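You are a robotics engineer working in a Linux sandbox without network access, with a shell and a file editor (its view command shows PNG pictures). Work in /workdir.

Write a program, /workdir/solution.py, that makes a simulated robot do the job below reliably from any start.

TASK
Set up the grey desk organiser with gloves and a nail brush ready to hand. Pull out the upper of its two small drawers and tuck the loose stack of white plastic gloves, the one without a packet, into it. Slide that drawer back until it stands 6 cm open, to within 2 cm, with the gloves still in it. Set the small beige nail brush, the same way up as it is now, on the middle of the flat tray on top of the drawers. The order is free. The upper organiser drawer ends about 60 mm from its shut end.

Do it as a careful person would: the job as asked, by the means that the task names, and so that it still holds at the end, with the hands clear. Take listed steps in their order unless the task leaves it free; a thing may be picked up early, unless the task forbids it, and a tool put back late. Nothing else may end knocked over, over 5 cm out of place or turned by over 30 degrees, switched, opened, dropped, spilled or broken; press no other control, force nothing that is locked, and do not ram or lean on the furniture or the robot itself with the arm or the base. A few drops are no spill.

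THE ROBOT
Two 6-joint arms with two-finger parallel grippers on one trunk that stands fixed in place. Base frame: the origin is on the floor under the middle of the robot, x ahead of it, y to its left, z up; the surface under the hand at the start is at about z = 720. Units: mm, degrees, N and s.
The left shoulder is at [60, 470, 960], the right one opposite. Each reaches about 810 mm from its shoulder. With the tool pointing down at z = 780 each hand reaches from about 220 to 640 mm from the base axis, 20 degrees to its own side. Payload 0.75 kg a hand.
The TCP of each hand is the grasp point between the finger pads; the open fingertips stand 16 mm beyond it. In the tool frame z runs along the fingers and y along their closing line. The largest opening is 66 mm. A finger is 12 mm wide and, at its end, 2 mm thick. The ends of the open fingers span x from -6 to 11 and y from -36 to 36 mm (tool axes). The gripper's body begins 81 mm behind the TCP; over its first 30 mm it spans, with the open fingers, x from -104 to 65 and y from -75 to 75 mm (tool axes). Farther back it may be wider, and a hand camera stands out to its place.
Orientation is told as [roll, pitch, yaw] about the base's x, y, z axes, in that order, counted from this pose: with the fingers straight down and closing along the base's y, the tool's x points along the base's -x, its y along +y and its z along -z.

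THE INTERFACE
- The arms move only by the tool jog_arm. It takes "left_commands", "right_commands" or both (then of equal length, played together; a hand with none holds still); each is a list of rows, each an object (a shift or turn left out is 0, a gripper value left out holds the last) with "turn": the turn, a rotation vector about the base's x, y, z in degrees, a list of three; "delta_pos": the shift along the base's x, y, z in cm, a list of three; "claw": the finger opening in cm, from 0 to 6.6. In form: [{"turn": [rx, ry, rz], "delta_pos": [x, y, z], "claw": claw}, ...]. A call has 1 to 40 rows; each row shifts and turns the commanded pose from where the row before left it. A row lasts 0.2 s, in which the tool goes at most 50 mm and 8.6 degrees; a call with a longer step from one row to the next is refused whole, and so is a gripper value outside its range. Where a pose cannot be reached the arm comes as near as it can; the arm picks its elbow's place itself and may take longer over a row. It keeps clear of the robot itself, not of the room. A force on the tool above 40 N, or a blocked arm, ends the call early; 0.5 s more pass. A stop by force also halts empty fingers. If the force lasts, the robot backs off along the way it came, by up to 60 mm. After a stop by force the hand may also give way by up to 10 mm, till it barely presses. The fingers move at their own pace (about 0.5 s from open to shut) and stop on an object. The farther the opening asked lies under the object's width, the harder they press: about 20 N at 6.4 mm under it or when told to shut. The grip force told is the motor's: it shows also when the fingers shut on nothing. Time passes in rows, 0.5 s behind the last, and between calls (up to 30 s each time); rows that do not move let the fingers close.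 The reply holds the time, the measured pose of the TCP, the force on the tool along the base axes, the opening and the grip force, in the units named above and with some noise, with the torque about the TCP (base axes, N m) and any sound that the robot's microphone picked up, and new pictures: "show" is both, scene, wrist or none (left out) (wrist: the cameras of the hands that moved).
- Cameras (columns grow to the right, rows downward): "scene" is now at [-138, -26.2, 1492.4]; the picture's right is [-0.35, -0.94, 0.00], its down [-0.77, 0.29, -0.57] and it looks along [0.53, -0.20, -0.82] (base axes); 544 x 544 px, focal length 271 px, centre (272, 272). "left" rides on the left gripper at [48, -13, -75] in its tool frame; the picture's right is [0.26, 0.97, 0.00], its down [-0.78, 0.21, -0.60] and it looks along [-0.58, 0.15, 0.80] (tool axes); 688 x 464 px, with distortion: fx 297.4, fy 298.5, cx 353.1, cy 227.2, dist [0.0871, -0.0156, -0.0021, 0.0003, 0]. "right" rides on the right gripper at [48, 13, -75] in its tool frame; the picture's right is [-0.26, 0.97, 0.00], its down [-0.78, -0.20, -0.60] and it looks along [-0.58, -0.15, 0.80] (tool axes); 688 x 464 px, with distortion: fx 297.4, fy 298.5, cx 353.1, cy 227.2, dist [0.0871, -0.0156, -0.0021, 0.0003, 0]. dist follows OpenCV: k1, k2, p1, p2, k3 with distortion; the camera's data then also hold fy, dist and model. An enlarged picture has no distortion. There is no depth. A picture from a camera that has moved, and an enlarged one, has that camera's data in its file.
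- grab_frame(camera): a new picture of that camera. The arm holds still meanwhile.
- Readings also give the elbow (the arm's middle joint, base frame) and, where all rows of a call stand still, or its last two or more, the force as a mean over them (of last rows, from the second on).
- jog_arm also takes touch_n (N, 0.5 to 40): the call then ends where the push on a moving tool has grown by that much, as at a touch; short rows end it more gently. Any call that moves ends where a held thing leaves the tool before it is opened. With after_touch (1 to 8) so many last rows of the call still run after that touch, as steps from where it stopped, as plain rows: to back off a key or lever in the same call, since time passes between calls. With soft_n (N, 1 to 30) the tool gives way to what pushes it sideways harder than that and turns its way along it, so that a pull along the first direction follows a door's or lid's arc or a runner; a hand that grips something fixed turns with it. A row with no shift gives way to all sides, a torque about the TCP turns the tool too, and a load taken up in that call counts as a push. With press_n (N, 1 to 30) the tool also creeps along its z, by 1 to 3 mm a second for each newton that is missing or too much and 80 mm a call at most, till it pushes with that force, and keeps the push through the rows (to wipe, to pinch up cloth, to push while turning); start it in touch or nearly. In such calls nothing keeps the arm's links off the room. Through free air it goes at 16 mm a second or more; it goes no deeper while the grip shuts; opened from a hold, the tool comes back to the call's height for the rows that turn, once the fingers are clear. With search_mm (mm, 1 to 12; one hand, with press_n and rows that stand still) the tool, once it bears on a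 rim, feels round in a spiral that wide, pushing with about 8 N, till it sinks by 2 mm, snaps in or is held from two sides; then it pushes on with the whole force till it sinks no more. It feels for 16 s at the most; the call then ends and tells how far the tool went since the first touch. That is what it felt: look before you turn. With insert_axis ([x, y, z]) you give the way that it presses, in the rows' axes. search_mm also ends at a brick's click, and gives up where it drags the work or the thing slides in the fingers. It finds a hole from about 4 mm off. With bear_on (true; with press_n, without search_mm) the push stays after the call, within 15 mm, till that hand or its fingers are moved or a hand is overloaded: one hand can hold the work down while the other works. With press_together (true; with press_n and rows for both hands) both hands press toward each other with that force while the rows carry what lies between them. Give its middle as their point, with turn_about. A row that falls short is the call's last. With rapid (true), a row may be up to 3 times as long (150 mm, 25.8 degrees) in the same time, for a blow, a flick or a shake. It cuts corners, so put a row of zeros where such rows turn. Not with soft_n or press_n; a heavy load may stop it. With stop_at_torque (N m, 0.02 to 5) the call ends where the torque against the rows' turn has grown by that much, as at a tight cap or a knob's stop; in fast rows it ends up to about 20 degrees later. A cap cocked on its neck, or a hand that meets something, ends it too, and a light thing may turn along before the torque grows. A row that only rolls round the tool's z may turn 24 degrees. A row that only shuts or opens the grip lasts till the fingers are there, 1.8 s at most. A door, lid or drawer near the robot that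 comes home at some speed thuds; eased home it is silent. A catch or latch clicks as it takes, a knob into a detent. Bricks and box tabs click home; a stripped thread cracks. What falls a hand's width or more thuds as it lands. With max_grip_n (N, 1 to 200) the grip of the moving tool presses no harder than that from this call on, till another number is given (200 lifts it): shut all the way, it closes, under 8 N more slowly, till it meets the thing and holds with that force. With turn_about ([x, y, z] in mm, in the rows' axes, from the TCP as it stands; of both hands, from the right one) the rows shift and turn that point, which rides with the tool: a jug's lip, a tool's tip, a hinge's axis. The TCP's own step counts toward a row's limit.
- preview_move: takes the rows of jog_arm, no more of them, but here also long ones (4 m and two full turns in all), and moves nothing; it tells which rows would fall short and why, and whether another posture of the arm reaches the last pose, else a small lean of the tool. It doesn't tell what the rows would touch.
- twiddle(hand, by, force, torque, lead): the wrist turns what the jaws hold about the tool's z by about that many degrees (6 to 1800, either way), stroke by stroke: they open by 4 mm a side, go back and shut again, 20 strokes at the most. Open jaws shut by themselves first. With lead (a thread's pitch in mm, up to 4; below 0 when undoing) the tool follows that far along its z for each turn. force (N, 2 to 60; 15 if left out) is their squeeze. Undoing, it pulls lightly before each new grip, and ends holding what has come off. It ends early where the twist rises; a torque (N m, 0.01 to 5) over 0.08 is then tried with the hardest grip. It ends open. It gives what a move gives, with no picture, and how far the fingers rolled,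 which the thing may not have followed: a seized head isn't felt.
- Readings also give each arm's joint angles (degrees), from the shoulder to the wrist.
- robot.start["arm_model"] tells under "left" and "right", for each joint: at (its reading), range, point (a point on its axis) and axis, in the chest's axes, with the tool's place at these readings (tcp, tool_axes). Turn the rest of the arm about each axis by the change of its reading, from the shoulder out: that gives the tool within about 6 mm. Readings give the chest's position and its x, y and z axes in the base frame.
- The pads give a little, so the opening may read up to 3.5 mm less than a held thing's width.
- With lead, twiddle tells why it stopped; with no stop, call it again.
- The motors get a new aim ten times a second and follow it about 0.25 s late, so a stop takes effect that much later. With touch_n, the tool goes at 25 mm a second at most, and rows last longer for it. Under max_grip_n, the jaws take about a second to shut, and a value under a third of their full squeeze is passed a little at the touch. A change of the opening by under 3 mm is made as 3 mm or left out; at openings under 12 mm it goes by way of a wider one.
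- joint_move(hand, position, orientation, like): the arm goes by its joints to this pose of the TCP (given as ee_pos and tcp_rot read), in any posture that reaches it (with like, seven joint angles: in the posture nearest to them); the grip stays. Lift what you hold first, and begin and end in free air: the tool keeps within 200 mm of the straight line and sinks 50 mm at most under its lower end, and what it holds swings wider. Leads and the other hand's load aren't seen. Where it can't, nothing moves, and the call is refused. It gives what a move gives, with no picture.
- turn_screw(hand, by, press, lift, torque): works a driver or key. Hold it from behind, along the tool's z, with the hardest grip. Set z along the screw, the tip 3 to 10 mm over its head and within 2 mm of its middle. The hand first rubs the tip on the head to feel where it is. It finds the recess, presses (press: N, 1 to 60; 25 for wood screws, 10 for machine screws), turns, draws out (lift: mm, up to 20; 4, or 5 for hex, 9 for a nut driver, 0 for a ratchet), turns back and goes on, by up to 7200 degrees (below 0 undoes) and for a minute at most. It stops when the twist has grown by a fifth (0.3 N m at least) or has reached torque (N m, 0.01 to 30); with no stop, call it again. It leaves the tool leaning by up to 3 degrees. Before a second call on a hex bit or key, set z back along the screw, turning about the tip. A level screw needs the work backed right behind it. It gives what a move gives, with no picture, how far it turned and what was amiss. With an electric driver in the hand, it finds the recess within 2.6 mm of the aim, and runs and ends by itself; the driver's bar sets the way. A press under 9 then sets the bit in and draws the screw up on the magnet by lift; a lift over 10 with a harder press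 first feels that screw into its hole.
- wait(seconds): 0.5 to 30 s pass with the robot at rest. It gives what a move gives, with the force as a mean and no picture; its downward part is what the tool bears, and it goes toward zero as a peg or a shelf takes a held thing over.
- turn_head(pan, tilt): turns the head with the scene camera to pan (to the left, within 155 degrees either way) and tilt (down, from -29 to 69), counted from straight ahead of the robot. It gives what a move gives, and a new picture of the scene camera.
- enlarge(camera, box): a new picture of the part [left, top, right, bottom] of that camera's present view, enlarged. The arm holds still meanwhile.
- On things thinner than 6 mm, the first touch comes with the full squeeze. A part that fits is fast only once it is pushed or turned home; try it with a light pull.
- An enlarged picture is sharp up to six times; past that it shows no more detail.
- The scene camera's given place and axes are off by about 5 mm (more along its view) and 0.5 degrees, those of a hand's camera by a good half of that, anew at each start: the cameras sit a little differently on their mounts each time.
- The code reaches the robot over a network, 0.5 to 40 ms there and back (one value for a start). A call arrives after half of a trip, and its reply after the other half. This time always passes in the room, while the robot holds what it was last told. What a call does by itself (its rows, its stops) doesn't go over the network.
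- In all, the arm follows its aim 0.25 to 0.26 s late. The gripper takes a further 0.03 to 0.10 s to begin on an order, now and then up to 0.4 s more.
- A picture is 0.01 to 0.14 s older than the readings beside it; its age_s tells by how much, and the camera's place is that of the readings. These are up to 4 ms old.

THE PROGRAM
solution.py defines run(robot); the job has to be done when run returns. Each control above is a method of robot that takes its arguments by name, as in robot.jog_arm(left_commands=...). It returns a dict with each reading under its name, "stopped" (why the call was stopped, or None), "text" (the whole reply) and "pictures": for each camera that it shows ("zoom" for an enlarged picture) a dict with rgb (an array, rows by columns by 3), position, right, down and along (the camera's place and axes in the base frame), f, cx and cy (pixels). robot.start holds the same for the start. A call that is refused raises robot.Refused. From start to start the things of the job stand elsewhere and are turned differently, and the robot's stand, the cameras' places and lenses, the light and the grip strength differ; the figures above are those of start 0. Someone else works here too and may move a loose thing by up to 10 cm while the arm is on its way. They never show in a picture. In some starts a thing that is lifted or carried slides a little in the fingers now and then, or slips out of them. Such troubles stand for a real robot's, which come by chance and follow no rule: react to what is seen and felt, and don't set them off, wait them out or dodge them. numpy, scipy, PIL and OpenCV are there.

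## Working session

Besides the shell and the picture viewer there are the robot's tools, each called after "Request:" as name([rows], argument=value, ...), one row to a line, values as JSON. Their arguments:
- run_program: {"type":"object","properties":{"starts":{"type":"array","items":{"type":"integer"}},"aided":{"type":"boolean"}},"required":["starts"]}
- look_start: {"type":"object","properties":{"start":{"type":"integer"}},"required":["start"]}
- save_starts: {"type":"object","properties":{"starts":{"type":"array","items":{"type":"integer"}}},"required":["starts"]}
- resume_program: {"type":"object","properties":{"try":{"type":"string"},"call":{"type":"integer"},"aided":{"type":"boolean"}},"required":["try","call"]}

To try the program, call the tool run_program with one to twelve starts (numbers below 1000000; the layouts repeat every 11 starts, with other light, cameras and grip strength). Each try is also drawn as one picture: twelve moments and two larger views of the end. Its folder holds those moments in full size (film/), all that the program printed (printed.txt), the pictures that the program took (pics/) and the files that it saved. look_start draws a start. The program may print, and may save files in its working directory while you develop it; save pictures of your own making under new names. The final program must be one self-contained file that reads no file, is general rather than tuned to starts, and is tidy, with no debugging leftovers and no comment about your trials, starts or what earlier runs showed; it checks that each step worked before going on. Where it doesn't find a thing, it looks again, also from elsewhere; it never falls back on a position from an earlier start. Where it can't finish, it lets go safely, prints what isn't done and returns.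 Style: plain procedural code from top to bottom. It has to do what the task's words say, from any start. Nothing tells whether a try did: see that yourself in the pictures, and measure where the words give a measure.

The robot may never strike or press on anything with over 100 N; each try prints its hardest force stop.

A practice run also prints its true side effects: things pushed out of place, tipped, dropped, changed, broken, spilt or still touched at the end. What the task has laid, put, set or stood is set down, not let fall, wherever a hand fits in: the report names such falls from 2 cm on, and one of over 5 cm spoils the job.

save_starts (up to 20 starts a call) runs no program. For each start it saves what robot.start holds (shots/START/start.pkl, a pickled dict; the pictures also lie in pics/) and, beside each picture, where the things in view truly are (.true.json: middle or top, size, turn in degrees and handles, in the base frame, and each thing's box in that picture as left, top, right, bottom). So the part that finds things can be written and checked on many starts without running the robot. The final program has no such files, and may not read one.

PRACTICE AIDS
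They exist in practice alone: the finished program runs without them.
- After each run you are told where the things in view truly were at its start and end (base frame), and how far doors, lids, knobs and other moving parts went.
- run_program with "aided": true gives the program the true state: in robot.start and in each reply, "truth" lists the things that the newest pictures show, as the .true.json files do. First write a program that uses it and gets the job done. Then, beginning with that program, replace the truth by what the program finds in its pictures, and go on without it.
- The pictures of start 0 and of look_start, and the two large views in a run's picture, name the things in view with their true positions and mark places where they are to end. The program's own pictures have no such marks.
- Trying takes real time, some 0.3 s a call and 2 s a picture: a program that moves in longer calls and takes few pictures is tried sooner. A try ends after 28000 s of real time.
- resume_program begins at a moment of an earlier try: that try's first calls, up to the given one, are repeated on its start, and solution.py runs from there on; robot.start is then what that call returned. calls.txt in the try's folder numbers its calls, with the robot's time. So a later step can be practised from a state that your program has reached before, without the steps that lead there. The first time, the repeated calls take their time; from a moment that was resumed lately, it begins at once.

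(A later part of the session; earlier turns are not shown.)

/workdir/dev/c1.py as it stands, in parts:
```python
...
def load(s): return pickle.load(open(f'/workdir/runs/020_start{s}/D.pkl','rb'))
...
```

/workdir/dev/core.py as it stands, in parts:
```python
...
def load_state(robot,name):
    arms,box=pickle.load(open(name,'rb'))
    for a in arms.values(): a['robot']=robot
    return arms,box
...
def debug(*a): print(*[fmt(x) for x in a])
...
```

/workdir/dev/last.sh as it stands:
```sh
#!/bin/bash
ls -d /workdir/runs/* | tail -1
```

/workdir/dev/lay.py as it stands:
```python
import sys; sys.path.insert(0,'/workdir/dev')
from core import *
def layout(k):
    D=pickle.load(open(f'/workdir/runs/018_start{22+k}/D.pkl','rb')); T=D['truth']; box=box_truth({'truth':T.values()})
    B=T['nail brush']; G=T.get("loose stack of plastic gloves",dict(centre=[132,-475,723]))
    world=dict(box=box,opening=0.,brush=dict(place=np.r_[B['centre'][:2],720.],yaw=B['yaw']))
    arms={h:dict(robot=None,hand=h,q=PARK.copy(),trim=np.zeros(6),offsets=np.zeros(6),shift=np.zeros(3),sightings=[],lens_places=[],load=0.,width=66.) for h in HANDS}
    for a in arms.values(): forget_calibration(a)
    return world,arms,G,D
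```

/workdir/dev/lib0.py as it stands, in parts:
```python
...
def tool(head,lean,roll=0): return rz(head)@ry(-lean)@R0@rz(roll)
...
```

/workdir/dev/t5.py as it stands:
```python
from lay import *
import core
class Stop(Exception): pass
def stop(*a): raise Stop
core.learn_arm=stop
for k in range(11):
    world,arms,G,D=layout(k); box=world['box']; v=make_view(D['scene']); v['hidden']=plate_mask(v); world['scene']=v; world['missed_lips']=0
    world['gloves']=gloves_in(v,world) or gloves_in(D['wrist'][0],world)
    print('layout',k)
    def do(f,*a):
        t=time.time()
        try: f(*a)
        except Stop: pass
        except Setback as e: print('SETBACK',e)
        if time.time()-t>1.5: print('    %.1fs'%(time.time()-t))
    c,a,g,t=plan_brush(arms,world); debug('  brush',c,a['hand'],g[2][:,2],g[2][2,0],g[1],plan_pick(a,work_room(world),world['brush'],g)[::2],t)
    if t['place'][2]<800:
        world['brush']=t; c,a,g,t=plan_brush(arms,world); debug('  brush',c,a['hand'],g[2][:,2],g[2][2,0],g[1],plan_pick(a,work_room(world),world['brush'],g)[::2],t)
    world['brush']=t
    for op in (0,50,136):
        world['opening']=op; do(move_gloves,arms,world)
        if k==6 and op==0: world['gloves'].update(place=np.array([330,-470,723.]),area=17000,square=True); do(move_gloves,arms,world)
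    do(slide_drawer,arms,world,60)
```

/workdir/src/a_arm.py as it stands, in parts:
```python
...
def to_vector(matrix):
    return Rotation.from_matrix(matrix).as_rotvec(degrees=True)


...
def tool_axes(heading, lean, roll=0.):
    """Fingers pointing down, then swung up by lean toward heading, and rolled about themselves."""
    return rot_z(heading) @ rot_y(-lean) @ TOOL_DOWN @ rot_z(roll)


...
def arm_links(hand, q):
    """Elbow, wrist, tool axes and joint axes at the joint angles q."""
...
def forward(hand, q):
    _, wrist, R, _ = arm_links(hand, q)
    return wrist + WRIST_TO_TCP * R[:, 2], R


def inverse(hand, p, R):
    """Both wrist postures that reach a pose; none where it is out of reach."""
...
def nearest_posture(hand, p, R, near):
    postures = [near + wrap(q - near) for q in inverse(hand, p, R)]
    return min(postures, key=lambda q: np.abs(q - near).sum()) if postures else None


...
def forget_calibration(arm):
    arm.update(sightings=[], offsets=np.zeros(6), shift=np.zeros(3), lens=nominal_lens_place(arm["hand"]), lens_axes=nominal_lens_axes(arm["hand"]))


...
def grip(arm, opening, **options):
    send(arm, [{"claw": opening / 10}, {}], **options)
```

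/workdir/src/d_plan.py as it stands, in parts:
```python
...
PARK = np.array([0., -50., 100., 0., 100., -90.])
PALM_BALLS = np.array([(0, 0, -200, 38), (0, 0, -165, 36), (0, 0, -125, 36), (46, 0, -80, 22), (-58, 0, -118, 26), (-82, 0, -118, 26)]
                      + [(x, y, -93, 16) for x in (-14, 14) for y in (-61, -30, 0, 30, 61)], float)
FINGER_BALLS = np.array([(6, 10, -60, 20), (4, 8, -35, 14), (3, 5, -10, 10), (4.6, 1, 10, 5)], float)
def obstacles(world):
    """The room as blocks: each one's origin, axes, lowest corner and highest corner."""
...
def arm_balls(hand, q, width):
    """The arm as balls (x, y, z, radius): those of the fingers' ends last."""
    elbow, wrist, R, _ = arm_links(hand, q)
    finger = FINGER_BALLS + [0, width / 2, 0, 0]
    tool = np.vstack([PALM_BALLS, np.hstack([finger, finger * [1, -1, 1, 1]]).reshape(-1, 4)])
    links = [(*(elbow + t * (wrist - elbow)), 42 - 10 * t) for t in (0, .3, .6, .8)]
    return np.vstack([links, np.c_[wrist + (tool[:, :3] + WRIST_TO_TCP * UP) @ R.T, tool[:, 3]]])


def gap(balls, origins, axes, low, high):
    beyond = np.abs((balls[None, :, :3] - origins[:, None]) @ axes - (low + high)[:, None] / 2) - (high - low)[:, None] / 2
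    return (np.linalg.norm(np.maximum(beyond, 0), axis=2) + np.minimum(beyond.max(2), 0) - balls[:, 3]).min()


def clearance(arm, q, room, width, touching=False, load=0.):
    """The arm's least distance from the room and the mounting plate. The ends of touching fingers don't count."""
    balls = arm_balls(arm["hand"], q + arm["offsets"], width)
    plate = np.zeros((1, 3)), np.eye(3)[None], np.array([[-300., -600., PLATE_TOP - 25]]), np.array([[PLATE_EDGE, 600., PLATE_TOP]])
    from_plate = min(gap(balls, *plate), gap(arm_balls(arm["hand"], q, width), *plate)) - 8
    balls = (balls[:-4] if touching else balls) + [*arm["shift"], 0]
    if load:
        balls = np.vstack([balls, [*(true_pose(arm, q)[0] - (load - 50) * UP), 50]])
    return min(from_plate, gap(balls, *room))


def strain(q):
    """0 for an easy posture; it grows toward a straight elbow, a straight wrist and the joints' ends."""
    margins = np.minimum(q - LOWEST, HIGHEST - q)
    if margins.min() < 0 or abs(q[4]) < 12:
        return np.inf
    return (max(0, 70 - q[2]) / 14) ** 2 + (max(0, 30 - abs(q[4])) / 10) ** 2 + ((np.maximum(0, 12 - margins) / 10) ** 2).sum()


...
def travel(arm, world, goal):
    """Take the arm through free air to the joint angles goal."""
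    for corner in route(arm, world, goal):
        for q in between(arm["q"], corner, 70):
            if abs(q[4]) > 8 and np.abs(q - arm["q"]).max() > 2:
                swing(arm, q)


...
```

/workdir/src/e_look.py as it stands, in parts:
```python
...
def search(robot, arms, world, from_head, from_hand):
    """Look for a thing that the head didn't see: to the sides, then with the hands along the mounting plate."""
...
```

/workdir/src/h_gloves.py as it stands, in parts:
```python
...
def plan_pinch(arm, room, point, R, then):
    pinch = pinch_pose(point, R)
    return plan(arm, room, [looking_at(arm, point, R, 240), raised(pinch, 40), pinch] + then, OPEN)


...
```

```bash
cd /workdir; cp $(dev/last.sh)/P.pkl dev/P.pkl; cat > dev/p1.py <<'E'
from core import *
import re
P=pickle.load(open('/workdir/dev/P.pkl','rb'))
plate = np.zeros((1, 3)), np.eye(3)[None], np.array([[-300., -600., PLATE_TOP - 25]]), np.array([[PLATE_EDGE, 600., PLATE_TOP]])
for h,lean,roll,x,y,q0,t in P:
    R=tool_axes(h,lean,roll); m=re.search(r'\(row (\d+): ([^;]*); short by ([\d.]+)',t)
    z=880-5*(int(m[1])-1)+min(5,float(m[3])) if m else 720
    q=nearest_posture('right',np.array([x,y,z]),R,q0); B=arm_balls('right',q,66.)
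    g=np.array([gap(b[None],*plate) for b in B]); k=g.argmin()
    if (m and int(m[1])>1) or (not m and g[k]<18): print(h,lean,roll,x,'z',z,m and m[2][-12:],'gap %.0f ball %d'%(g[k],k),B[k].round(),q.round())
E
cd dev; python p1.py
```

```text
0 0 0 240 z 755 robot's body gap 16 ball 7 [ 194. -330.  835.   22.] [ 38.  14. 147.   0.  19.  38.]
0 0 0 210 z 765 robot's body gap 13 ball 7 [ 164. -330.  845.   22.] [ 43.   9. 152.   0.  20.  43.]
0 0 0 180 z 854.0 robot's body gap 31 ball 26 [ 175. -296.  844.    5.] [ 49. -17. 151.   0.  45.  49.]
45 0 0 240 z 760 robot's body gap 22 ball 20 [ 205. -304.  820.   20.] [ 38.  12. 147.   0.  21.  -7.]
45 0 0 210 z 795 robot's body gap 6 ball 24 [ 181. -305.  805.   10.] [ 43.   1. 151.   0.  28.  -2.]
45 0 0 180 z 854.0 robot's body gap 29 ball 26 [ 153. -309.  844.    5.] [ 49. -17. 151.   0.  45.   4.]
90 0 0 240 z 763.0 robot's body gap 15 ball 20 [ 197. -336.  823.   20.] [ 38.  11. 147.   0.  21. -52.]
90 0 0 210 z 763.0 robot's body gap -10 ball 22 [ 169. -334.  798.   14.] [ 43.   9. 152.   0.  19. -47.]
90 0 0 180 z 845 robot's body gap 20 ball 26 [ 146. -335.  835.    5.] [ 49. -15. 152.   0.  43. -41.]
135 0 0 240 z 763.0 robot's body gap 31 ball 20 [ 214. -365.  823.   20.] [ 38.  11. 147.   0.  21. -97.]
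135 0 0 210 z 795 robot's body gap 10 ball 24 [ 185. -359.  805.   10.] [ 43.   1. 151.   0.  28. -92.]
135 0 0 180 z 850 robot's body gap 25 ball 26 [ 159. -357.  840.    5.] [ 49. -16. 152.   0.  44. -86.]
180 0 0 270 z 740 robot's body gap 27 ball 9 [ 188. -330.  858.   26.] [  34.   19.  142.    0.   19. -146.]
180 0 0 240 z 740 robot's body gap 22 ball 9 [ 158. -330.  858.   26.] [  38.   17.  147.    0.   16. -142.]
180 0 0 210 z 750 robot's body gap 29 ball 10 [ 196. -269.  843.   16.] [  43.   13.  152.    0.   15. -137.]
180 0 0 180 z 850 robot's body gap 31 ball 27 [ 185. -296.  840.    5.] [  49.  -16.  152.    0.   44. -131.]
225 0 0 240 z 760 robot's body gap 30 ball 21 [ 214. -295.  820.   20.] [ 38.  12. 147.   0.  21. 173.]
270 0 0 240 z 763.0 robot's body gap 15 ball 21 [ 197. -324.  823.   20.] [ 38.  11. 147.   0.  21. 128.]
270 0 0 210 z 763.0 robot's body gap -10 ball 23 [ 169. -326.  798.   14.] [ 43.   9. 152.   0.  19. 133.]
270 0 0 180 z 845 robot's body gap 20 ball 27 [ 146. -325.  835.    5.] [ 49. -15. 152.   0.  43. 139.]
315 0 0 240 z 760 robot's body gap 22 ball 21 [ 205. -356.  820.   20.] [ 38.  12. 147.   0.  21.  83.]
315 0 0 210 z 795 robot's body gap 6 ball 25 [ 181. -355.  805.   10.] [ 43.   1. 151.   0.  28.  88.]
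315 0 0 180 z 854.0 robot's body gap 29 ball 27 [ 153. -351.  844.    5.] [ 49. -17. 151.   0.  45.  94.]
90 25 0 240 z 775 robot's body gap 16 ball 20 [ 197. -361.  827.   20.] [  17.   10.  155.   74.   25. -143.]
90 25 0 210 z 793.0 robot's body gap -3 ball 24 [ 172. -337.  801.   10.] [  20.    1.  161.   70.   25. -136.]
90 25 0 180 z 850 robot's body gap 24 ball 26 [ 146. -330.  839.    5.] [ 25. -23. 163.  40.  36. -97.]
135 25 0 210 z 765 robot's body gap 15 ball 22 [ 194. -372.  795.   14.] [  21.   15.  148.   42.   35. -153.]
135 25 0 180 z 853.0 robot's body gap 27 ball 26 [ 156. -354.  842.    5.] [  24.  -10.  151.   30.   53. -132.]
180 25 0 180 z 853.0 robot's body gap 30 ball 26 [ 180. -364.  842.    5.] [  34.   -1.  141.   16.   63. -155.]
90 25 180 240 z 775 robot's body gap 19 ball 21 [ 197. -350.  832.   20.] [ 17.  10. 155.  74.  25.  37.]
90 25 180 210 z 808.0 robot's body gap 1 ball 25 [ 172. -332.  818.   10.] [ 20.  -4. 160.  60.  27.  56.]
90 25 180 180 z 845 robot's body gap 23 ball 27 [ 146. -322.  838.    5.] [ 25. -21. 163.  42.  35.  80.]
135 25 180 210 z 765 robot's body gap 10 ball 23 [ 189. -367.  798.   14.] [ 21.  15. 148.  42.  35.  27.]
135 25 180 180 z 853.0 robot's body gap 31 ball 27 [ 150. -348.  846.    5.] [ 24. -10. 151.  30.  53.  48.]
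180 25 180 210 z 720 None gap 15 ball 7 [ 202. -330.  812.   22.] [ 31.  29. 136.  21.  38.  12.]
180 25 180 180 z 853.0 robot's body gap 31 ball 27 [ 172. -364.  846.    5.] [ 34.  -1. 141.  16.  63.  25.]
225 25 180 210 z 765 robot's body gap 10 ball 22 [ 189. -293.  798.   14.] [ 44.  21. 134.  -1.  50.  -1.]
225 25 180 180 z 853.0 robot's body gap 31 ball 26 [ 150. -312.  846.    5.] [ 48.   2. 137.   1.  67.   2.]
135 45 0 180 z 855 robot's body gap 30 ball 26 [ 153. -351.  845.    5.] [  10.    3.  147.   40.   66. -153.]
180 45 0 180 z 855 robot's body gap 31 ball 26 [ 176. -364.  845.    5.] [  28.   12.  132.   20.   78. -164.]
135 45 180 180 z 850 robot's body gap 31 ball 27 [ 149. -347.  846.    5.] [ 10.   4. 148.  40.  64.  26.]
180 45 180 180 z 850 robot's body gap 31 ball 26 [ 170. -296.  846.    5.] [ 28.  13. 132.  20.  77.  16.]
```

```bash
cd /workdir/dev; sed -i "s/arm_balls('right',q,66.)/arm_balls('right',q,0.)/; s/m and m\[2\]\[-12:\],//; s/,q.round())/)/" p1.py; python p1.py | awk '{printf "%s | ", $0; if (NR%2==0) print ""}'
```

```text
0 0 0 240 z 755 gap 16 ball 7 [ 194. -330.  835.   22.] | 0 0 0 210 z 765 gap 13 ball 7 [ 164. -330.  845.   22.] | 
0 0 0 180 z 854.0 gap 31 ball 26 [ 175. -329.  844.    5.] | 45 0 0 240 z 760 gap 30 ball 7 [ 207. -363.  840.   22.] | 
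45 0 0 210 z 795 gap 28 ball 22 [ 202. -327.  830.   14.] | 45 0 0 180 z 854.0 gap 31 ball 26 [ 176. -333.  844.    5.] | 
90 0 0 240 z 763.0 gap 32 ball 14 [ 179. -316.  856.   16.] | 90 0 0 210 z 763.0 gap 17 ball 20 [ 200. -336.  823.   20.] | 
90 0 0 180 z 845 gap 24 ball 26 [ 179. -335.  835.    5.] | 135 0 0 240 z 763.0 gap 35 ball 14 [ 187. -363.  856.   16.] | 
135 0 0 210 z 795 gap 33 ball 22 [ 207. -338.  830.   14.] | 135 0 0 180 z 850 gap 30 ball 26 [ 183. -334.  840.    5.] | 
180 0 0 270 z 740 gap 27 ball 9 [ 188. -330.  858.   26.] | 180 0 0 240 z 740 gap 22 ball 9 [ 158. -330.  858.   26.] | 
180 0 0 210 z 750 gap 29 ball 10 [ 196. -269.  843.   16.] | 180 0 0 180 z 850 gap 31 ball 26 [ 185. -331.  840.    5.] | 
225 0 0 240 z 760 gap 32 ball 10 [ 187. -297.  853.   16.] | 270 0 0 240 z 763.0 gap 32 ball 10 [ 179. -344.  856.   16.] | 
270 0 0 210 z 763.0 gap 17 ball 21 [ 200. -324.  823.   20.] | 270 0 0 180 z 845 gap 24 ball 27 [ 179. -325.  835.    5.] | 
315 0 0 240 z 760 gap 30 ball 7 [ 207. -297.  840.   22.] | 315 0 0 210 z 795 gap 28 ball 23 [ 202. -333.  830.   14.] | 
315 0 0 180 z 854.0 gap 31 ball 27 [ 176. -327.  844.    5.] | 90 25 0 240 z 775 gap 30 ball 19 [ 179. -382.  853.   16.] | 
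90 25 0 210 z 793.0 gap 25 ball 22 [ 202. -348.  823.   14.] | 90 25 0 180 z 850 gap 27 ball 26 [ 179. -330.  839.    5.] | 
135 25 0 210 z 765 gap 34 ball 14 [ 186. -392.  855.   16.] | 135 25 0 180 z 853.0 gap 30 ball 26 [ 179. -331.  842.    5.] | 
180 25 0 180 z 853.0 gap 30 ball 26 [ 180. -331.  842.    5.] | 90 25 180 240 z 775 gap 30 ball 10 [ 179. -382.  853.   16.] | 
90 25 180 210 z 808.0 gap 31 ball 25 [ 205. -332.  818.   10.] | 90 25 180 180 z 845 gap 26 ball 27 [ 179. -322.  838.    5.] | 
135 25 180 210 z 765 gap 33 ball 23 [ 212. -344.  798.   14.] | 135 25 180 180 z 853.0 gap 32 ball 27 [ 173. -325.  846.    5.] | 
180 25 180 210 z 720 gap 15 ball 7 [ 202. -330.  812.   22.] | 180 25 180 180 z 853.0 gap 31 ball 26 [ 172. -329.  846.    5.] | 
225 25 180 210 z 765 gap 33 ball 22 [ 212. -316.  798.   14.] | 225 25 180 180 z 853.0 gap 32 ball 26 [ 173. -335.  846.    5.] | 
135 45 0 180 z 855 gap 32 ball 26 [ 177. -328.  845.    5.] | 180 45 0 180 z 855 gap 31 ball 26 [ 176. -331.  845.    5.] | 
135 45 180 180 z 850 gap 32 ball 27 [ 172. -323.  846.    5.] | 180 45 180 180 z 850 gap 31 ball 26 [ 170. -329.  846.    5.] | 
```

```bash
cd /workdir; python - <<'E'
s=open('src/d_plan.py').read()
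s=s.replace('''PALM_BALLS = np.array([(0, 0, -200, 38), (0, 0, -165, 36), (0, 0, -125, 36), (46, 0, -80, 22), (-58, 0, -118, 26), (-82, 0, -118, 26)]
''','''CAMERA_BALL, PLATE_MARGIN = np.array([46., 0., -80., 22.]), 29.      # the robot itself keeps all but the camera well off the plate
PALM_BALLS = np.array([(0, 0, -200, 38), (0, 0, -165, 36), (0, 0, -125, 36), (-58, 0, -118, 26), (-82, 0, -118, 26)]
''')
s=s.replace('''    """The arm as balls (x, y, z, radius): those of the fingers' ends last."""''','''    """The arm as balls (x, y, z, radius): the camera's first, those of the fingers' ends last."""''')
s=s.replace('''    tool = np.vstack([PALM_BALLS, np.hstack([finger, finger * [1, -1, 1, 1]]).reshape(-1, 4)])
    links = [(*(elbow + t * (wrist - elbow)), 42 - 10 * t) for t in (0, .3, .6, .8)]
    return np.vstack([links, np.c_[wrist + (tool[:, :3] + WRIST_TO_TCP * UP) @ R.T, tool[:, 3]]])
''','''    tool = np.vstack([CAMERA_BALL, PALM_BALLS, np.hstack([finger, finger * [1, -1, 1, 1]]).reshape(-1, 4)])
    links = [(*(elbow + t * (wrist - elbow)), 42 - 10 * t) for t in (0, .3, .6, .8)]
    return np.insert(np.c_[wrist + (tool[:, :3] + WRIST_TO_TCP * UP) @ R.T, tool[:, 3]], 1, links, 0)
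''')
s=s.replace('''    balls = arm_balls(arm["hand"], q + arm["offsets"], width)
''','''    balls = arm_balls(arm["hand"], q + arm["offsets"], width) + [*arm["shift"], 0]
''')
s=s.replace('''    from_plate = min(gap(balls, *plate), gap(arm_balls(arm["hand"], q, width), *plate)) - 8
    balls = (balls[:-4] if touching else balls) + [*arm["shift"], 0]
''','''    from_plate = min(gap(balls, *plate) - 5, gap(arm_balls(arm["hand"], q, width)[1:], *plate) - PLATE_MARGIN)
    balls = balls[:-4] if touching else balls
''')
open('src/d_plan.py','w').write(s)
E
cat > /tmp/t.py <<'E'
import sys; sys.path.insert(0,'/workdir/dev')
from core import *
arms,world=load_state(None,'/workdir/dev/st44.pkl'); arm=arms['right']; g=world['gloves']; room=obstacles(world)
for lean in (0,8,16,24):
 for s in (90,-90):
  for roll in (0,180):
    R=tool_axes(g['fold']+s,lean,roll); debug(lean,s,roll,plan_pinch(arm,room,g['place']-8*UP,R,[]))
E
python /tmp/t.py; cd dev; python t5.py
```

```text
0 90 0 (inf None)
0 90 180 (inf None)
0 -90 0 (inf None)
0 -90 180 (inf None)
8 90 0 (inf None)
8 90 180 (inf None)
8 -90 0 (inf None)
8 -90 180 (inf None)
16 90 0 (5.91 [65.1,-11.4,148.8,158.2,-41.,-96.8])
16 90 180 (inf None)
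16 -90 0 (inf None)
16 -90 180 (inf None)
24 90 0 (inf None)
24 90 180 (inf None)
24 -90 0 (inf None)
24 -90 180 (inf None)
layout 0
  brush 4.29 left [0.,0.,-1.] 0.00 [0.,0.,25.] (0.01 0) {place:[300.,20.,720.] yaw:120 cost:4.28}
  brush 0.28 right [0.41,0.,-0.91] 0.41 [0.,0.,25.] (0.00 0) {place:[550.,-163.,826.] yaw:0.00 cost:0.00}
lip plan 7.13 right [0.74,0.62,-0.24]
slide plan 1.56 right [0.,0.,-1.]
tuck plan 5.27 right 12 0 [0.21,-0.,-0.98]
slide plan 1.56 right [0.,0.,-1.]
layout 1
  brush 2.34 left [0.59,0.,-0.81] 0.59 [-22.,0.,25.] (0.00 0) {place:[647.,138.,826.] yaw:-12.00 cost:0.23}
drag plan 1.90 right [334.2,-144.8,723.] [0.,0.,-1.] [-30.3,164.8,-0.]
    3.4s
drag plan 1.90 right [334.2,-144.8,723.] [0.,0.,-1.] [-30.3,164.8,-0.]
    3.3s
drag plan 1.90 right [334.2,-144.8,723.] [0.,0.,-1.] [-30.3,164.8,-0.]
    3.7s
slide plan 1.74 left [0.,0.,-1.]
layout 2
  brush 5.03 right [0.74,0.,-0.67] -0.74 [0.,0.,25.] (2.93 15) {place:[600.,-122.,826.] yaw:0.00 cost:0.00}
lip plan 3.11 right [0.87,0.5,-0.03]
slide plan 2.13 right [0.18,0.1,-0.98]
tuck plan 1.17 right 0 0 [0.,0.,-1.]
slide plan 1.56 right [0.,0.,-1.]
layout 3
  brush 4.37 left [-0.59,0.,-0.81] 0.59 [22.,-0.,25.] (0.00 0) {place:[550.,-15.,826.] yaw:156.00 cost:0.92}
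lip plan 7.13 right [0.74,0.62,-0.24]
slide plan 2.90 right [0.1,0.18,-0.98]
tuck plan 1.75 right 12 180 [-0.21,-0.01,-0.98]
slide plan 2.13 right [0.1,0.18,-0.98]
layout 4
  brush 2.21 right [0.21,0.,-0.98] -0.21 [0.,0.,25.] (1.99 0) {place:[550.,-211.,826.] yaw:0.00 cost:0.00}
lip plan 7.13 right [0.74,0.62,-0.24]
slide plan 1.56 right [0.,0.,-1.]
tuck plan 1.90 right 12 180 [-0.21,0.,-0.98]
slide plan 1.56 right [0.,0.,-1.]
layout 5
  brush 4.96 right [-0.59,0.,-0.81] 0.59 [22.,-0.,25.] (3.32 -15) {place:[600.,-189.,826.] yaw:180.00 cost:0.00}
lip plan 3.11 right [0.87,0.5,-0.03]
slide plan 1.56 right [0.,0.,-1.]
tuck plan 1.30 right 12 180 [-0.21,0.,-0.98]
slide plan 1.56 right [0.,0.,-1.]
layout 6
  brush 0.07 right [0.21,0.,-0.98] -0.21 [0.,0.,25.] (0.00 0) {place:[582.,-528.,826.] yaw:-45.00 cost:0.00}
drag plan 4.67 right [216.3,-469.3,723.] [-0.5,0.,-0.87] [140.7,96.2,-0.]
    1.6s
lip plan 1.75 right [0.98,-0.17,-0.03]
slide plan 1.56 right [0.,0.,-1.]
tuck plan 4.07 right 24 0 [0.31,-0.26,-0.91]
slide plan 1.56 right [0.,0.,-1.]
layout 7
  brush 6.81 left [0.74,0.,-0.67] 0.74 [-22.,0.,25.] (4.42 -15) {place:[656.,138.,826.] yaw:0.00 cost:0.00}
drag plan 1.95 right [343.7,-146.,723.] [-0.13,0.22,-0.97] [-36.2,166.,-0.]
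    3.9s
drag plan 1.95 right [343.7,-146.,723.] [-0.13,0.22,-0.97] [-36.2,166.,-0.]
    3.6s
drag plan 1.95 right [343.7,-146.,723.] [-0.13,0.22,-0.97] [-36.2,166.,-0.]
    4.1s
slide plan 1.96 left [0.,0.,-1.]
layout 8
  brush 0.52 right [-0.41,0.,-0.91] 0.41 [0.,0.,25.] (0.13 0) {place:[550.,-139.,826.] yaw:180.00 cost:0.00}
lip plan 7.13 right [0.74,0.62,-0.24]
slide plan 1.56 right [0.,0.,-1.]
tuck plan 1.41 right 12 0 [-0.21,0.,-0.98]
slide plan 1.56 right [0.,0.,-1.]
layout 9
  brush 1.70 left [0.59,0.,-0.81] 0.59 [0.,0.,25.] (0.00 0) {place:[550.,44.,826.] yaw:-12.00 cost:0.23}
lip plan 7.13 right [0.74,0.62,-0.24]
slide plan 2.20 left [0.18,-0.1,-0.98]
tuck plan 3.40 right 12 180 [-0.21,0.,-0.98]
slide plan 1.75 left [0.,0.,-1.]
layout 10
  brush 2.89 right [0.59,0.,-0.81] 0.59 [-22.,0.,25.] (0.07 0) {place:[550.,-17.,826.] yaw:24.00 cost:0.92}
lip plan 7.13 right [0.74,0.62,-0.24]
slide plan 2.83 right [0.1,0.18,-0.98]
tuck plan 1.81 right 12 180 [-0.21,-0.,-0.98]
slide plan 2.13 right [0.1,0.18,-0.98]
```

```bash
cd /workdir; cat > solution.py <<'E'
import sys; sys.path.insert(0,'/workdir/dev')
from core import *
import traceback,re
def run(robot):
  with open('out.txt','w',buffering=1) as f, contextlib.redirect_stdout(f):
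   try:
    arms,world=load_state(robot,'/workdir/dev/st44.pkl'); arm=arms['right']; forget_calibration(arm); out=[]; rng=np.random.default_rng(1)
    for it in range(150):
        if it%75==0: grip(arm,66 if it else 0)
        while True:
            if it%2: h,lean,roll=rng.uniform(-50,50),rng.uniform(70,90),rng.choice([90,-90])
            else: h,lean,roll=rng.uniform(0,360),rng.uniform(0,50),rng.choice([0,180,rng.uniform(0,360)])
            R=tool_axes(h,lean,roll); y=rng.uniform(-480,50)
            Q=[q for q in inverse('right',np.array([300+180*R[0,2],y,1000.]),R) if strain(q)<6]
            if Q: break
        q=Q[rng.integers(len(Q))]
        try: travel(arm,world,q)
        except Exception as e: print(h,lean,roll,'skip',e); continue
        for k in range(3):
            z=rng.uniform(780,860) if it%2 else rng.uniform(725,830); p0,R0=arm['aim']; y1=y+rng.uniform(-60,60)
            x0=370+170*R[0,2] if it%2 else 340+100*R[0,2]
            rows=[{'delta_pos':((np.array([x0,y1,p0[2]])-p0)/10).tolist(),'turn':to_vector(R@R0.T).tolist()},{'delta_pos':[0,0,(z-p0[2])/10]}]+[{'delta_pos':[-.5,0,0]}]*38
            r=robot.preview_move(right_commands=rows); out.append((R,np.array([x0,y1,z]),arm['q'],arm['width'],r['text']))
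    pickle.dump(out,open('P.pkl','wb'))
   except Exception: traceback.print_exc(file=f)
E
```

```text
(no output)
```

Request:
resume_program(try="021_start44", call=82)

```text
start 44: the program ran to its end; ended at 886 s after 867 calls; force stops 0; side effects: none; picture: runs/028_start44/film.png
truly, at the start (base frame, mm): upper organiser drawer middle [545.0, -163.0, 789.0], slid to 0.0 (shut 0.0, open 145.0); loose stack of plastic gloves middle [279.0, -293.0, 723.0], its own corners [[222.0, -226.0, 722.0], [219.0, -359.0, 723.0], [359.0, -349.0, 723.0], [339.0, -218.0, 722.0]], 100% lying open; upper drawer top [546.0, -163.0, 778.0], turned -90.0 degrees; nail brush middle [415.0, 83.0, 737.0], turned 172.0 degrees; top tray of the organiser top [550.0, -163.0, 826.0], turned -90.0 degrees; desk organiser middle [550.0, -251.0, 776.0], turned -90.0 degrees; glue stick middle [650.0, -572.0, 768.0], turned -70.0 degrees; lower organiser drawer middle [545.0, -163.0, 739.0], slid to 0.0 (shut 0.0, open 145.0); pen middle [538.0, -615.0, 725.0], turned -84.0 degrees; pen middle [568.0, -610.0, 725.0], turned -94.0 degrees; marker pen middle [603.0, -620.0, 729.0], turned -87.0 degrees
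truly, at the end (base frame, mm): upper organiser drawer middle [410.0, -163.0, 789.0], slid to 137.0 (shut 0.0, open 145.0); loose stack of plastic gloves middle [279.0, -293.0, 723.0], its own corners [[222.0, -226.0, 722.0], [219.0, -359.0, 723.0], [359.0, -349.0, 723.0], [339.0, -218.0, 722.0]], 100% lying open; upper drawer top [411.0, -163.0, 778.0], turned -90.0 degrees; nail brush middle [415.0, 83.0, 737.0], turned 172.0 degrees; top tray of the organiser top [552.0, -164.0, 826.0], turned -90.0 degrees; pen middle [538.0, -615.0, 725.0], turned -84.0 degrees; glue stick middle [650.0, -572.0, 768.0], turned -70.0 degrees; pen middle [568.0, -610.0, 725.0], turned -94.0 degrees; desk organiser middle [552.0, -252.0, 776.0], turned -90.0 degrees; marker pen middle [603.0, -620.0, 729.0], turned -87.0 degrees; eraser middle [645.0, -645.0, 726.0], turned -98.0 degrees; lower organiser drawer middle [547.0, -164.0, 739.0], slid to 0.2 (shut 0.0, open 145.0); antiseptic tube middle [700.0, -655.0, 776.0], turned -120.0 degrees; lid middle [760.0, -645.0, 810.0], turned -130.0 degrees
truly, parts that move: upper organiser drawer slides from 0 (shut) to 145 (open) mm: 0 at the start, 0 to 137 on the way, 137 at the end; lower organiser drawer slides from 0 (shut) to 145 (open) mm: 0 at the start, 0 to 0.2 on the way, 0.2 at the end
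```

```bash
cd /workdir; cut -c1-200 $(dev/last.sh)/out.txt | head; cp $(dev/last.sh)/P.pkl dev/P2.pkl; cat > dev/p2.py <<'E'
from core import *
import re, collections
P=pickle.load(open('/workdir/dev/P2.pkl','rb'))
plate = np.zeros((1, 3)), np.eye(3)[None], np.array([[-300., -600., PLATE_TOP - 25]]), np.array([[PLATE_EDGE, 600., PLATE_TOP]])
why=collections.Counter(); by=collections.defaultdict(list); S=[]
for R,p0,q0,w,t in P:
    m=re.search(r'\(row (\d+): ([^;]*); short by ([\d.]+)',t)
    why[(m[2],int(m[1])>2) if m else None]+=1
    if m and (int(m[1])<=2): continue
    d=5*(int(m[1])-2)-min(5,float(m[3])) if m else 190
    q=q0
    for s in np.linspace(0,1,10):
        pp=forward('right',q0)[0]*(1-s)+s*(p0-[d,0,0]); q=nearest_posture('right',pp,R,q)
        if q is None: break
    if q is None: continue
    B=arm_balls('right',q,w); g=np.array([gap(b[None],*plate) for b in B]); k=g[1:].argmin()+1
    S.append((R,p0-[d,0,0],q,w,m[2] if m else None))
    if m and 'body' in m[2]: by[k].append(round(g[k]))
    elif m: print(m[2],q.round())
print(why)
for k in sorted(by): print(k,sorted(by[k]))
pickle.dump(S,open('/workdir/dev/S2.pkl','wb'))
E
cd dev; python p2.py | tail -50
```

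```text
32.62233467711651 71.23693870747145 90 skip the right arm has no free way
22.642463922779996 87.36076191258398 -90 skip the right arm has no free way
-15.97180009096958 72.2114398666851 -90 skip the right arm has no free way
28.016691716341597 80.46480886082082 90 skip it found no way there; nothing moved
joint 4 at its end (1 is at the shoulder) [ 47.  38. 138. 177.  76.  90.]
joint 4 at its end (1 is at the shoulder) [ 47.  33. 134. 177.  67.  91.]
joint 6 at its end (1 is at the shoulder) [ -26.   21.  157.  -47.  -40. -178.]
joint 6 at its end (1 is at the shoulder) [ -34.   24.  154.  -55.  -41. -177.]
joint 6 at its end (1 is at the shoulder) [ 62.  47.  82. -22.  61. 177.]
joint 6 at its end (1 is at the shoulder) [ 56.  39. 100. -26.  50. 177.]
joint 6 at its end (1 is at the shoulder) [ 62.  28.  99. -21.  63. 177.]
joint 6 at its end (1 is at the shoulder) [  49.   27.  134.   95.   17. -181.]
joint 4 at its end (1 is at the shoulder) [ 25.  42. 156. 177. 107. -91.]
joint 5 at its end (1 is at the shoulder) [   8.   42.  154.   -0. -106.   90.]
joint 5 at its end (1 is at the shoulder) [  13.   49.  147.    4. -105.   91.]
joint 5 at its end (1 is at the shoulder) [  -1.   44.  152.  -10. -105.   87.]
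Counter({("the arm would meet the robot's body", True): 359, None: 27, ('joint 2 at its end (1 is at the shoulder)', False): 11, ('joint 6 at its end (1 is at the shoulder)', False): 9, ('joint 5 at its end (1 is at the shoulder)', False): 9, ('joint 4 at its end (1 is at the shoulder)', False): 8, ('joint 6 at its end (1 is at the shoulder)', True): 6, ('joint 4 at its end (1 is at the shoulder)', True): 3, ('joint 5 at its end (1 is at the shoulder)', True): 3, ("the arm can't take that pose from this posture", False): 2, ('the arm is stretched', False): 1})
5 [-8, -5, -3, -2, -2, -2, -2, -2, -2, -1, -1, 0, 0, 0, 0, 1, 1, 1, 1, 1, 1, 1, 2, 2, 2, 2, 2, 2, 2, 3, 3, 3, 3, 3, 3, 3, 3, 3, 3, 4, 4, 4, 4, 4, 4, 4, 4, 4, 4, 6, 6, 6, 6, 6, 6, 7, 7, 7, 7, 7, 8, 8, 8, 8, 8, 9, 9, 9, 9, 9, 10, 10, 10, 10, 10, 10, 10, 10, 10, 10, 10, 10, 10, 11, 11, 11, 11, 11, 11, 11, 11, 11, 11, 11, 11, 12, 12, 12, 12, 12, 13, 13, 13, 13, 13, 13, 14, 14, 15, 15, 15, 16, 16, 16, 16, 16, 17, 17, 17, 17, 18, 18, 18, 18, 18, 19, 20, 20, 20, 21, 23, 23, 24, 26, 27, 27, 28, 28, 29, 29, 32, 34, 34, 36, 43, 43, 47]
6 [24, 43, 52]
9 [4, 7, 8, 14, 16, 18, 18, 18, 19, 20, 21, 21, 22, 23, 24, 27, 29, 29, 29, 31, 31, 35, 40, 42, 61]
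10 [20, 21, 26, 28, 35]
14 [13, 14, 14, 20, 21, 22, 23, 23, 24, 27, 27, 29, 34, 50]
15 [6, 8, 12, 14, 16, 16, 16, 16, 17, 17, 19, 21, 21, 24, 26, 32, 43, 44, 46, 46]
19 [8, 11, 16, 18, 18, 23, 23, 23, 23, 24, 28, 29, 30, 32, 33, 34, 34, 40, 40, 43, 45, 48, 48, 49]
20 [20, 21, 22, 25, 26, 27, 29, 29, 29, 30, 37, 38, 43]
21 [18, 19, 20, 20, 21, 21, 21, 26, 27, 27, 27, 28, 31, 49, 50]
22 [19, 19, 20, 21, 22, 22, 24, 27, 27, 28, 29, 30, 32, 33, 36, 66]
23 [14, 18, 20, 21, 23, 23, 24, 25, 26, 29, 29, 34, 35, 36, 67]
24 [19, 19, 20, 21, 21, 22, 22, 22, 23, 25, 29, 29, 29, 32, 33, 36]
25 [14, 16, 17, 17, 17, 18, 19, 20, 20, 21, 22, 22, 22, 24, 24, 24, 26, 26, 30, 31, 34, 53]
26 [15, 15, 15, 15, 15, 15, 16, 16, 18, 19, 20, 20, 20, 21, 23]
27 [14, 17, 17, 17, 20, 20, 20, 23, 27]
```

```bash
cd /workdir; cat > dev/p3.py <<'E'
from core import *
import re
S=pickle.load(open('/workdir/dev/S2.pkl','rb'))
P=pickle.load(open('/workdir/dev/P.pkl','rb'))
for h,lean,roll,x,y,q0,t in P:
    R=tool_axes(h,lean,roll); m=re.search(r'\(row (\d+): ([^;]*); short by ([\d.]+)',t)
    if m and int(m[1])==1: continue
    z=880-5*(int(m[1])-1)+min(5,float(m[3])) if m else 720
    S.append((R,np.array([x,y,z]),nearest_posture('right',np.array([x,y,z]),R,q0),0.,m[2] if m else None))
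hit=np.array([bool(s[4]) and 'body' in s[4] for s in S]); W=np.array([s[3] for s in S]); Rs=np.array([s[0] for s in S]); Ps=np.array([s[1] for s in S])
L=[arm_links('right',s[2]) for s in S]; E=np.array([l[0] for l in L]); Wr=np.array([l[1] for l in L])
def boxd(C,lo,hi):
    b=np.abs(C-(lo+hi)/2)-(hi-lo)/2; return np.linalg.norm(np.maximum(b,0),axis=-1)+np.minimum(b.max(-1),0)
def gaps(x):
    edge,top,bot,rw,rf,by,bx,bz,br,mx,mz,mr,f0,f1,f2,f3,rb,rb2,cyl,cx,cz,cr=x
    lo,hi=np.array([-300,-600,bot]),np.array([edge,600,top])
    T=[(0,0,-200,rw),(0,0,-165,rb),(0,0,-125,rb2),(mx,0,mz,mr),(mx+24,0,mz,mr),(cx,0,cz,cr)]+[(a*bx,b*by,bz,br) for a in(-1,1) for b in (-1,-.5,0,.5,1)]
    T=np.array(T); C=Ps[:,None]+np.einsum('nij,kj->nki',Rs,T[:,:3]); r=np.tile(T[:,3],(len(S),1))
    F=FINGER_BALLS.copy(); F[:,3]=f0,f1,f2,f3
    for s in (1,-1):
        G=(F[None,:,:3]+W[:,None,None]*[0,.5,0])*[1,s,1]; C=np.concatenate([C,Ps[:,None]+np.einsum('nij,nkj->nki',Rs,G)],1); r=np.c_[r,np.tile(F[:,3],(len(S),1))]
    for t in (0,.3,.6,.8): C=np.concatenate([C,(E+t*(Wr-E))[:,None]],1); r=np.c_[r,np.full(len(S),rf)]
    g=boxd(C,lo,hi)-r
    g2=boxd(C,np.array([-100,-470-cyl,top]),np.array([60+cyl,-470+cyl,960]))-r
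    return np.minimum(g,g2),g2<g
x0=np.array([165,810,785,45,45,61,14,-93,40,-82,-118,48,45,40,35,25,50,50,50,46,-80,22.])
def res(x):
    g=gaps(x)[0].min(1); return np.r_[np.where(hit,g,np.minimum(g,0)),(x-x0)/10]
x=least_squares(res,x0,loss='soft_l1',f_scale=3).x; print(dict(zip('edge,top,bot,rw,rf,by,bx,bz,br,mx,mz,mr,f0,f1,f2,f3,rb,rb2,cyl,cx,cz,cr'.split(','),x.round())))
g,c=gaps(x); k=g.argmin(1); r=res(x)[:len(S)]; print(np.percentile(r[hit],[0,1,5,25,50,75,95,99,100]), r[~hit].min())
for i in np.argsort(-np.abs(r))[:25]: debug(r[i],k[i],c[i,k[i]],Ps[i].round(),Rs[i][:,2],Rs[i][:,0],S[i][2].round(),W[i],Wr[i].round())
E
cd dev; python p3.py
```

```text
{'edge': np.float64(169.0), 'top': np.float64(830.0), 'bot': np.float64(771.0), 'rw': np.float64(34.0), 'rf': np.float64(43.0), 'by': np.float64(72.0), 'bx': np.float64(12.0), 'bz': np.float64(-80.0), 'br': np.float64(14.0), 'mx': np.float64(-91.0), 'mz': np.float64(-113.0), 'mr': np.float64(32.0), 'f0': np.float64(36.0), 'f1': np.float64(31.0), 'f2': np.float64(22.0), 'f3': np.float64(16.0), 'rb': np.float64(37.0), 'rb2': np.float64(46.0), 'cyl': np.float64(74.0), 'cx': np.float64(51.0), 'cz': np.float64(-83.0), 'cr': np.float64(20.0)}
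[-34.2  -8.6  -5.8  -2.   -0.    1.9   8.1  18.3  25. ] -8.34060190129454
-34.24 3 True [188.,-463.,824.] [-0.27,-0.5,-0.82] [0.96,-0.04,-0.29] [30.,3.,150.,-20.,59.,-137.] 0.00 [242.,-364.,989.]
24.97 5 True [250.,-445.,819.] [0.26,0.03,-0.97] [-0.96,-0.09,-0.26] [8.,-15.,163.,-2.,17.,5.] 65.80 [198.,-450.,1011.]
21.30 0 True [363.,-515.,850.] [0.87,-0.46,-0.18] [0.46,0.89,-0.] [19.,34.,162.,46.,-90.,101.] 65.80 [189.,-424.,887.]
21.24 3 True [270.,-347.,793.] [0.15,0.14,-0.98] [0.72,0.66,0.21] [28.,2.,152.,11.,15.,155.] 65.80 [240.,-375.,989.]
21.24 3 True [270.,-413.,805.] [0.15,0.14,-0.98] [0.72,0.66,0.21] [9.,-4.,155.,19.,20.,129.] 65.80 [240.,-441.,1001.]
18.31 0 False [325.,-287.,850.] [0.65,0.75,-0.12] [-0.76,0.65,-0.] [13.,38.,160.,144.,97.,-100.] 65.80 [196.,-437.,875.]
18.00 0 True [382.,-448.,851.] [0.98,-0.13,-0.14] [0.13,0.99,-0.] [21.,37.,161.,-151.,98.,-81.] 0.00 [186.,-421.,879.]
16.54 0 False [362.,-369.,837.] [0.84,0.51,-0.19] [-0.52,0.85,-0.] [-1.,39.,161.,-32.,-96.,80.] 0.00 [194.,-471.,874.]
15.93 0 True [360.,-469.,826.] [0.88,0.35,-0.31] [0.37,-0.93,-0.] [-29.,33.,161.,132.,81.,79.] 65.80 [184.,-539.,889.]
-15.13 5 True [195.,-413.,826.] [0.06,-0.25,-0.97] [-0.99,-0.11,-0.03] [41.,-13.,158.,161.,-43.,-130.] 0.00 [183.,-363.,1019.]
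13.14 21 False [210.,-451.,768.] [-0.33,0.05,-0.94] [-0.61,0.75,0.25] [3.,12.,150.,6.,37.,47.] 0.00 [276.,-460.,956.]
13.00 0 True [377.,-428.,854.] [0.98,-0.13,-0.14] [0.13,0.99,-0.] [30.,35.,161.,-143.,95.,-80.] 0.00 [181.,-401.,882.]
12.70 0 False [329.,-333.,840.] [0.65,0.75,-0.12] [-0.76,0.65,-0.] [-6.,41.,159.,125.,94.,-106.] 65.80 [200.,-484.,865.]
12.62 0 False [363.,-362.,832.] [0.84,0.51,-0.19] [-0.52,0.85,-0.] [3.,40.,160.,-29.,-97.,80.] 0.00 [195.,-464.,869.]
11.71 10 True [212.,-476.,816.] [-0.23,0.54,-0.81] [0.11,-0.81,-0.57] [-30.,8.,147.,24.,58.,-150.] 0.00 [258.,-584.,978.]
11.07 3 False [259.,-364.,748.] [-0.11,0.49,-0.86] [0.93,-0.24,-0.26] [2.,22.,148.,-116.,-34.,-41.] 0.00 [281.,-463.,920.]
10.90 20 False [226.,-169.,779.] [0.01,-0.05,-1.] [0.93,0.37,-0.01] [62.,22.,120.,-3.,40.,-137.] 65.80 [224.,-160.,978.]
10.69 5 False [241.,-81.,798.] [0.16,0.64,-0.75] [-0.54,-0.58,-0.61] [60.,22.,132.,143.,18.,-134.] 0.00 [209.,-210.,947.]
10.31 0 True [363.,-431.,821.] [0.93,-0.24,-0.27] [0.25,0.97,-0.] [37.,37.,159.,-131.,85.,-77.] 0.00 [176.,-384.,876.]
10.14 21 False [207.,-410.,775.] [-0.33,0.05,-0.94] [-0.61,0.75,0.25] [13.,10.,149.,11.,39.,53.] 0.00 [273.,-419.,964.]
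-9.99 3 False [330.,-195.,742.] [0.7,0.05,-0.71] [0.71,0.05,0.71] [64.,34.,131.,-106.,39.,-20.] 65.80 [190.,-206.,883.]
-9.66 0 False [366.,-300.,844.] [0.98,-0.2,-0.05] [-0.2,-0.98,-0.] [62.,39.,141.,-107.,87.,90.] 0.00 [171.,-261.,854.]
9.59 3 True [248.,-371.,781.] [-0.11,0.49,-0.86] [0.93,-0.24,-0.26] [0.,12.,151.,-126.,-38.,-31.] 0.00 [270.,-469.,953.]
-8.63 3 False [240.,-330.,740.] [0.,0.,-1.] [1.,-0.,0.] [38.,17.,147.,0.,16.,-142.] 0.00 [240.,-330.,940.]
8.63 16 False [236.,-108.,786.] [0.11,0.09,-0.99] [0.85,-0.53,0.05] [66.,24.,114.,-7.,34.,-77.] 65.80 [214.,-126.,984.]
```

```bash
cd /workdir; cat > dev/p4.py <<'E'
exec(open('p3.py').read().split('def gaps')[0])
B=np.array([arm_balls('right',s[2],s[3]) for s in S]); ok=np.array([s[2][2]<153 for s in S])
grp=np.array([0]+[1]*4+[2,3,3]+[4,4]+[5]*10+[6,6,7,7,8,8,9,9])
def gaps(x):
    g=boxd(B[...,:3],np.array([-300,-600,785]),np.array([165,600,x[10]])); g2=boxd(B[...,:3],np.array([-100,-470-x[11],800]),np.array([60+x[11],-470+x[11],960]))
    return np.minimum(g,g2)-B[...,3]-x[grp]
x0=np.array([15,15,10,20,20,20,20,20,20,20,810,70.])
def res(x):
    g=gaps(x).min(1); return np.r_[np.where(hit,g,np.minimum(g,0))[ok],(x-x0)/10]
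x=least_squares(res,x0,loss='soft_l1',f_scale=3).x; print(x.round())
r=gaps(x).min(1); print(np.percentile(r[hit&ok],[0,1,5,25,50,75,95,99,100]), r[~hit].min())
k=gaps(x).argmin(1)
for j in range(10): print(j,np.sort(r[hit&ok&(grp[k]==j)]).round()[[0,-3,-2,-1]] if (hit&ok&(grp[k]==j)).sum()>2 else '')
E
cd dev; python p4.py
```

```text
[  6.  14.  -1.   3.  14.  14.  20.  22.  16.  15. 828.  67.]
[-25.9 -10.   -6.3  -2.   -0.2   2.5   6.9  12.6  25.4] -8.045283376733666
0 [-11.   4.   5.  10.]
1 [-7.  6.  7.  8.]
2 [-11.   6.   7.   7.]
3 
4 [-26.  13.  17.  25.]
5 [-9.  6.  6.  7.]
6 [-7.  7.  8. 11.]
7 [-8. 11. 13. 14.]
8 [-3.  3.  6.  7.]
9 [-4.  1.  1.  3.]
```

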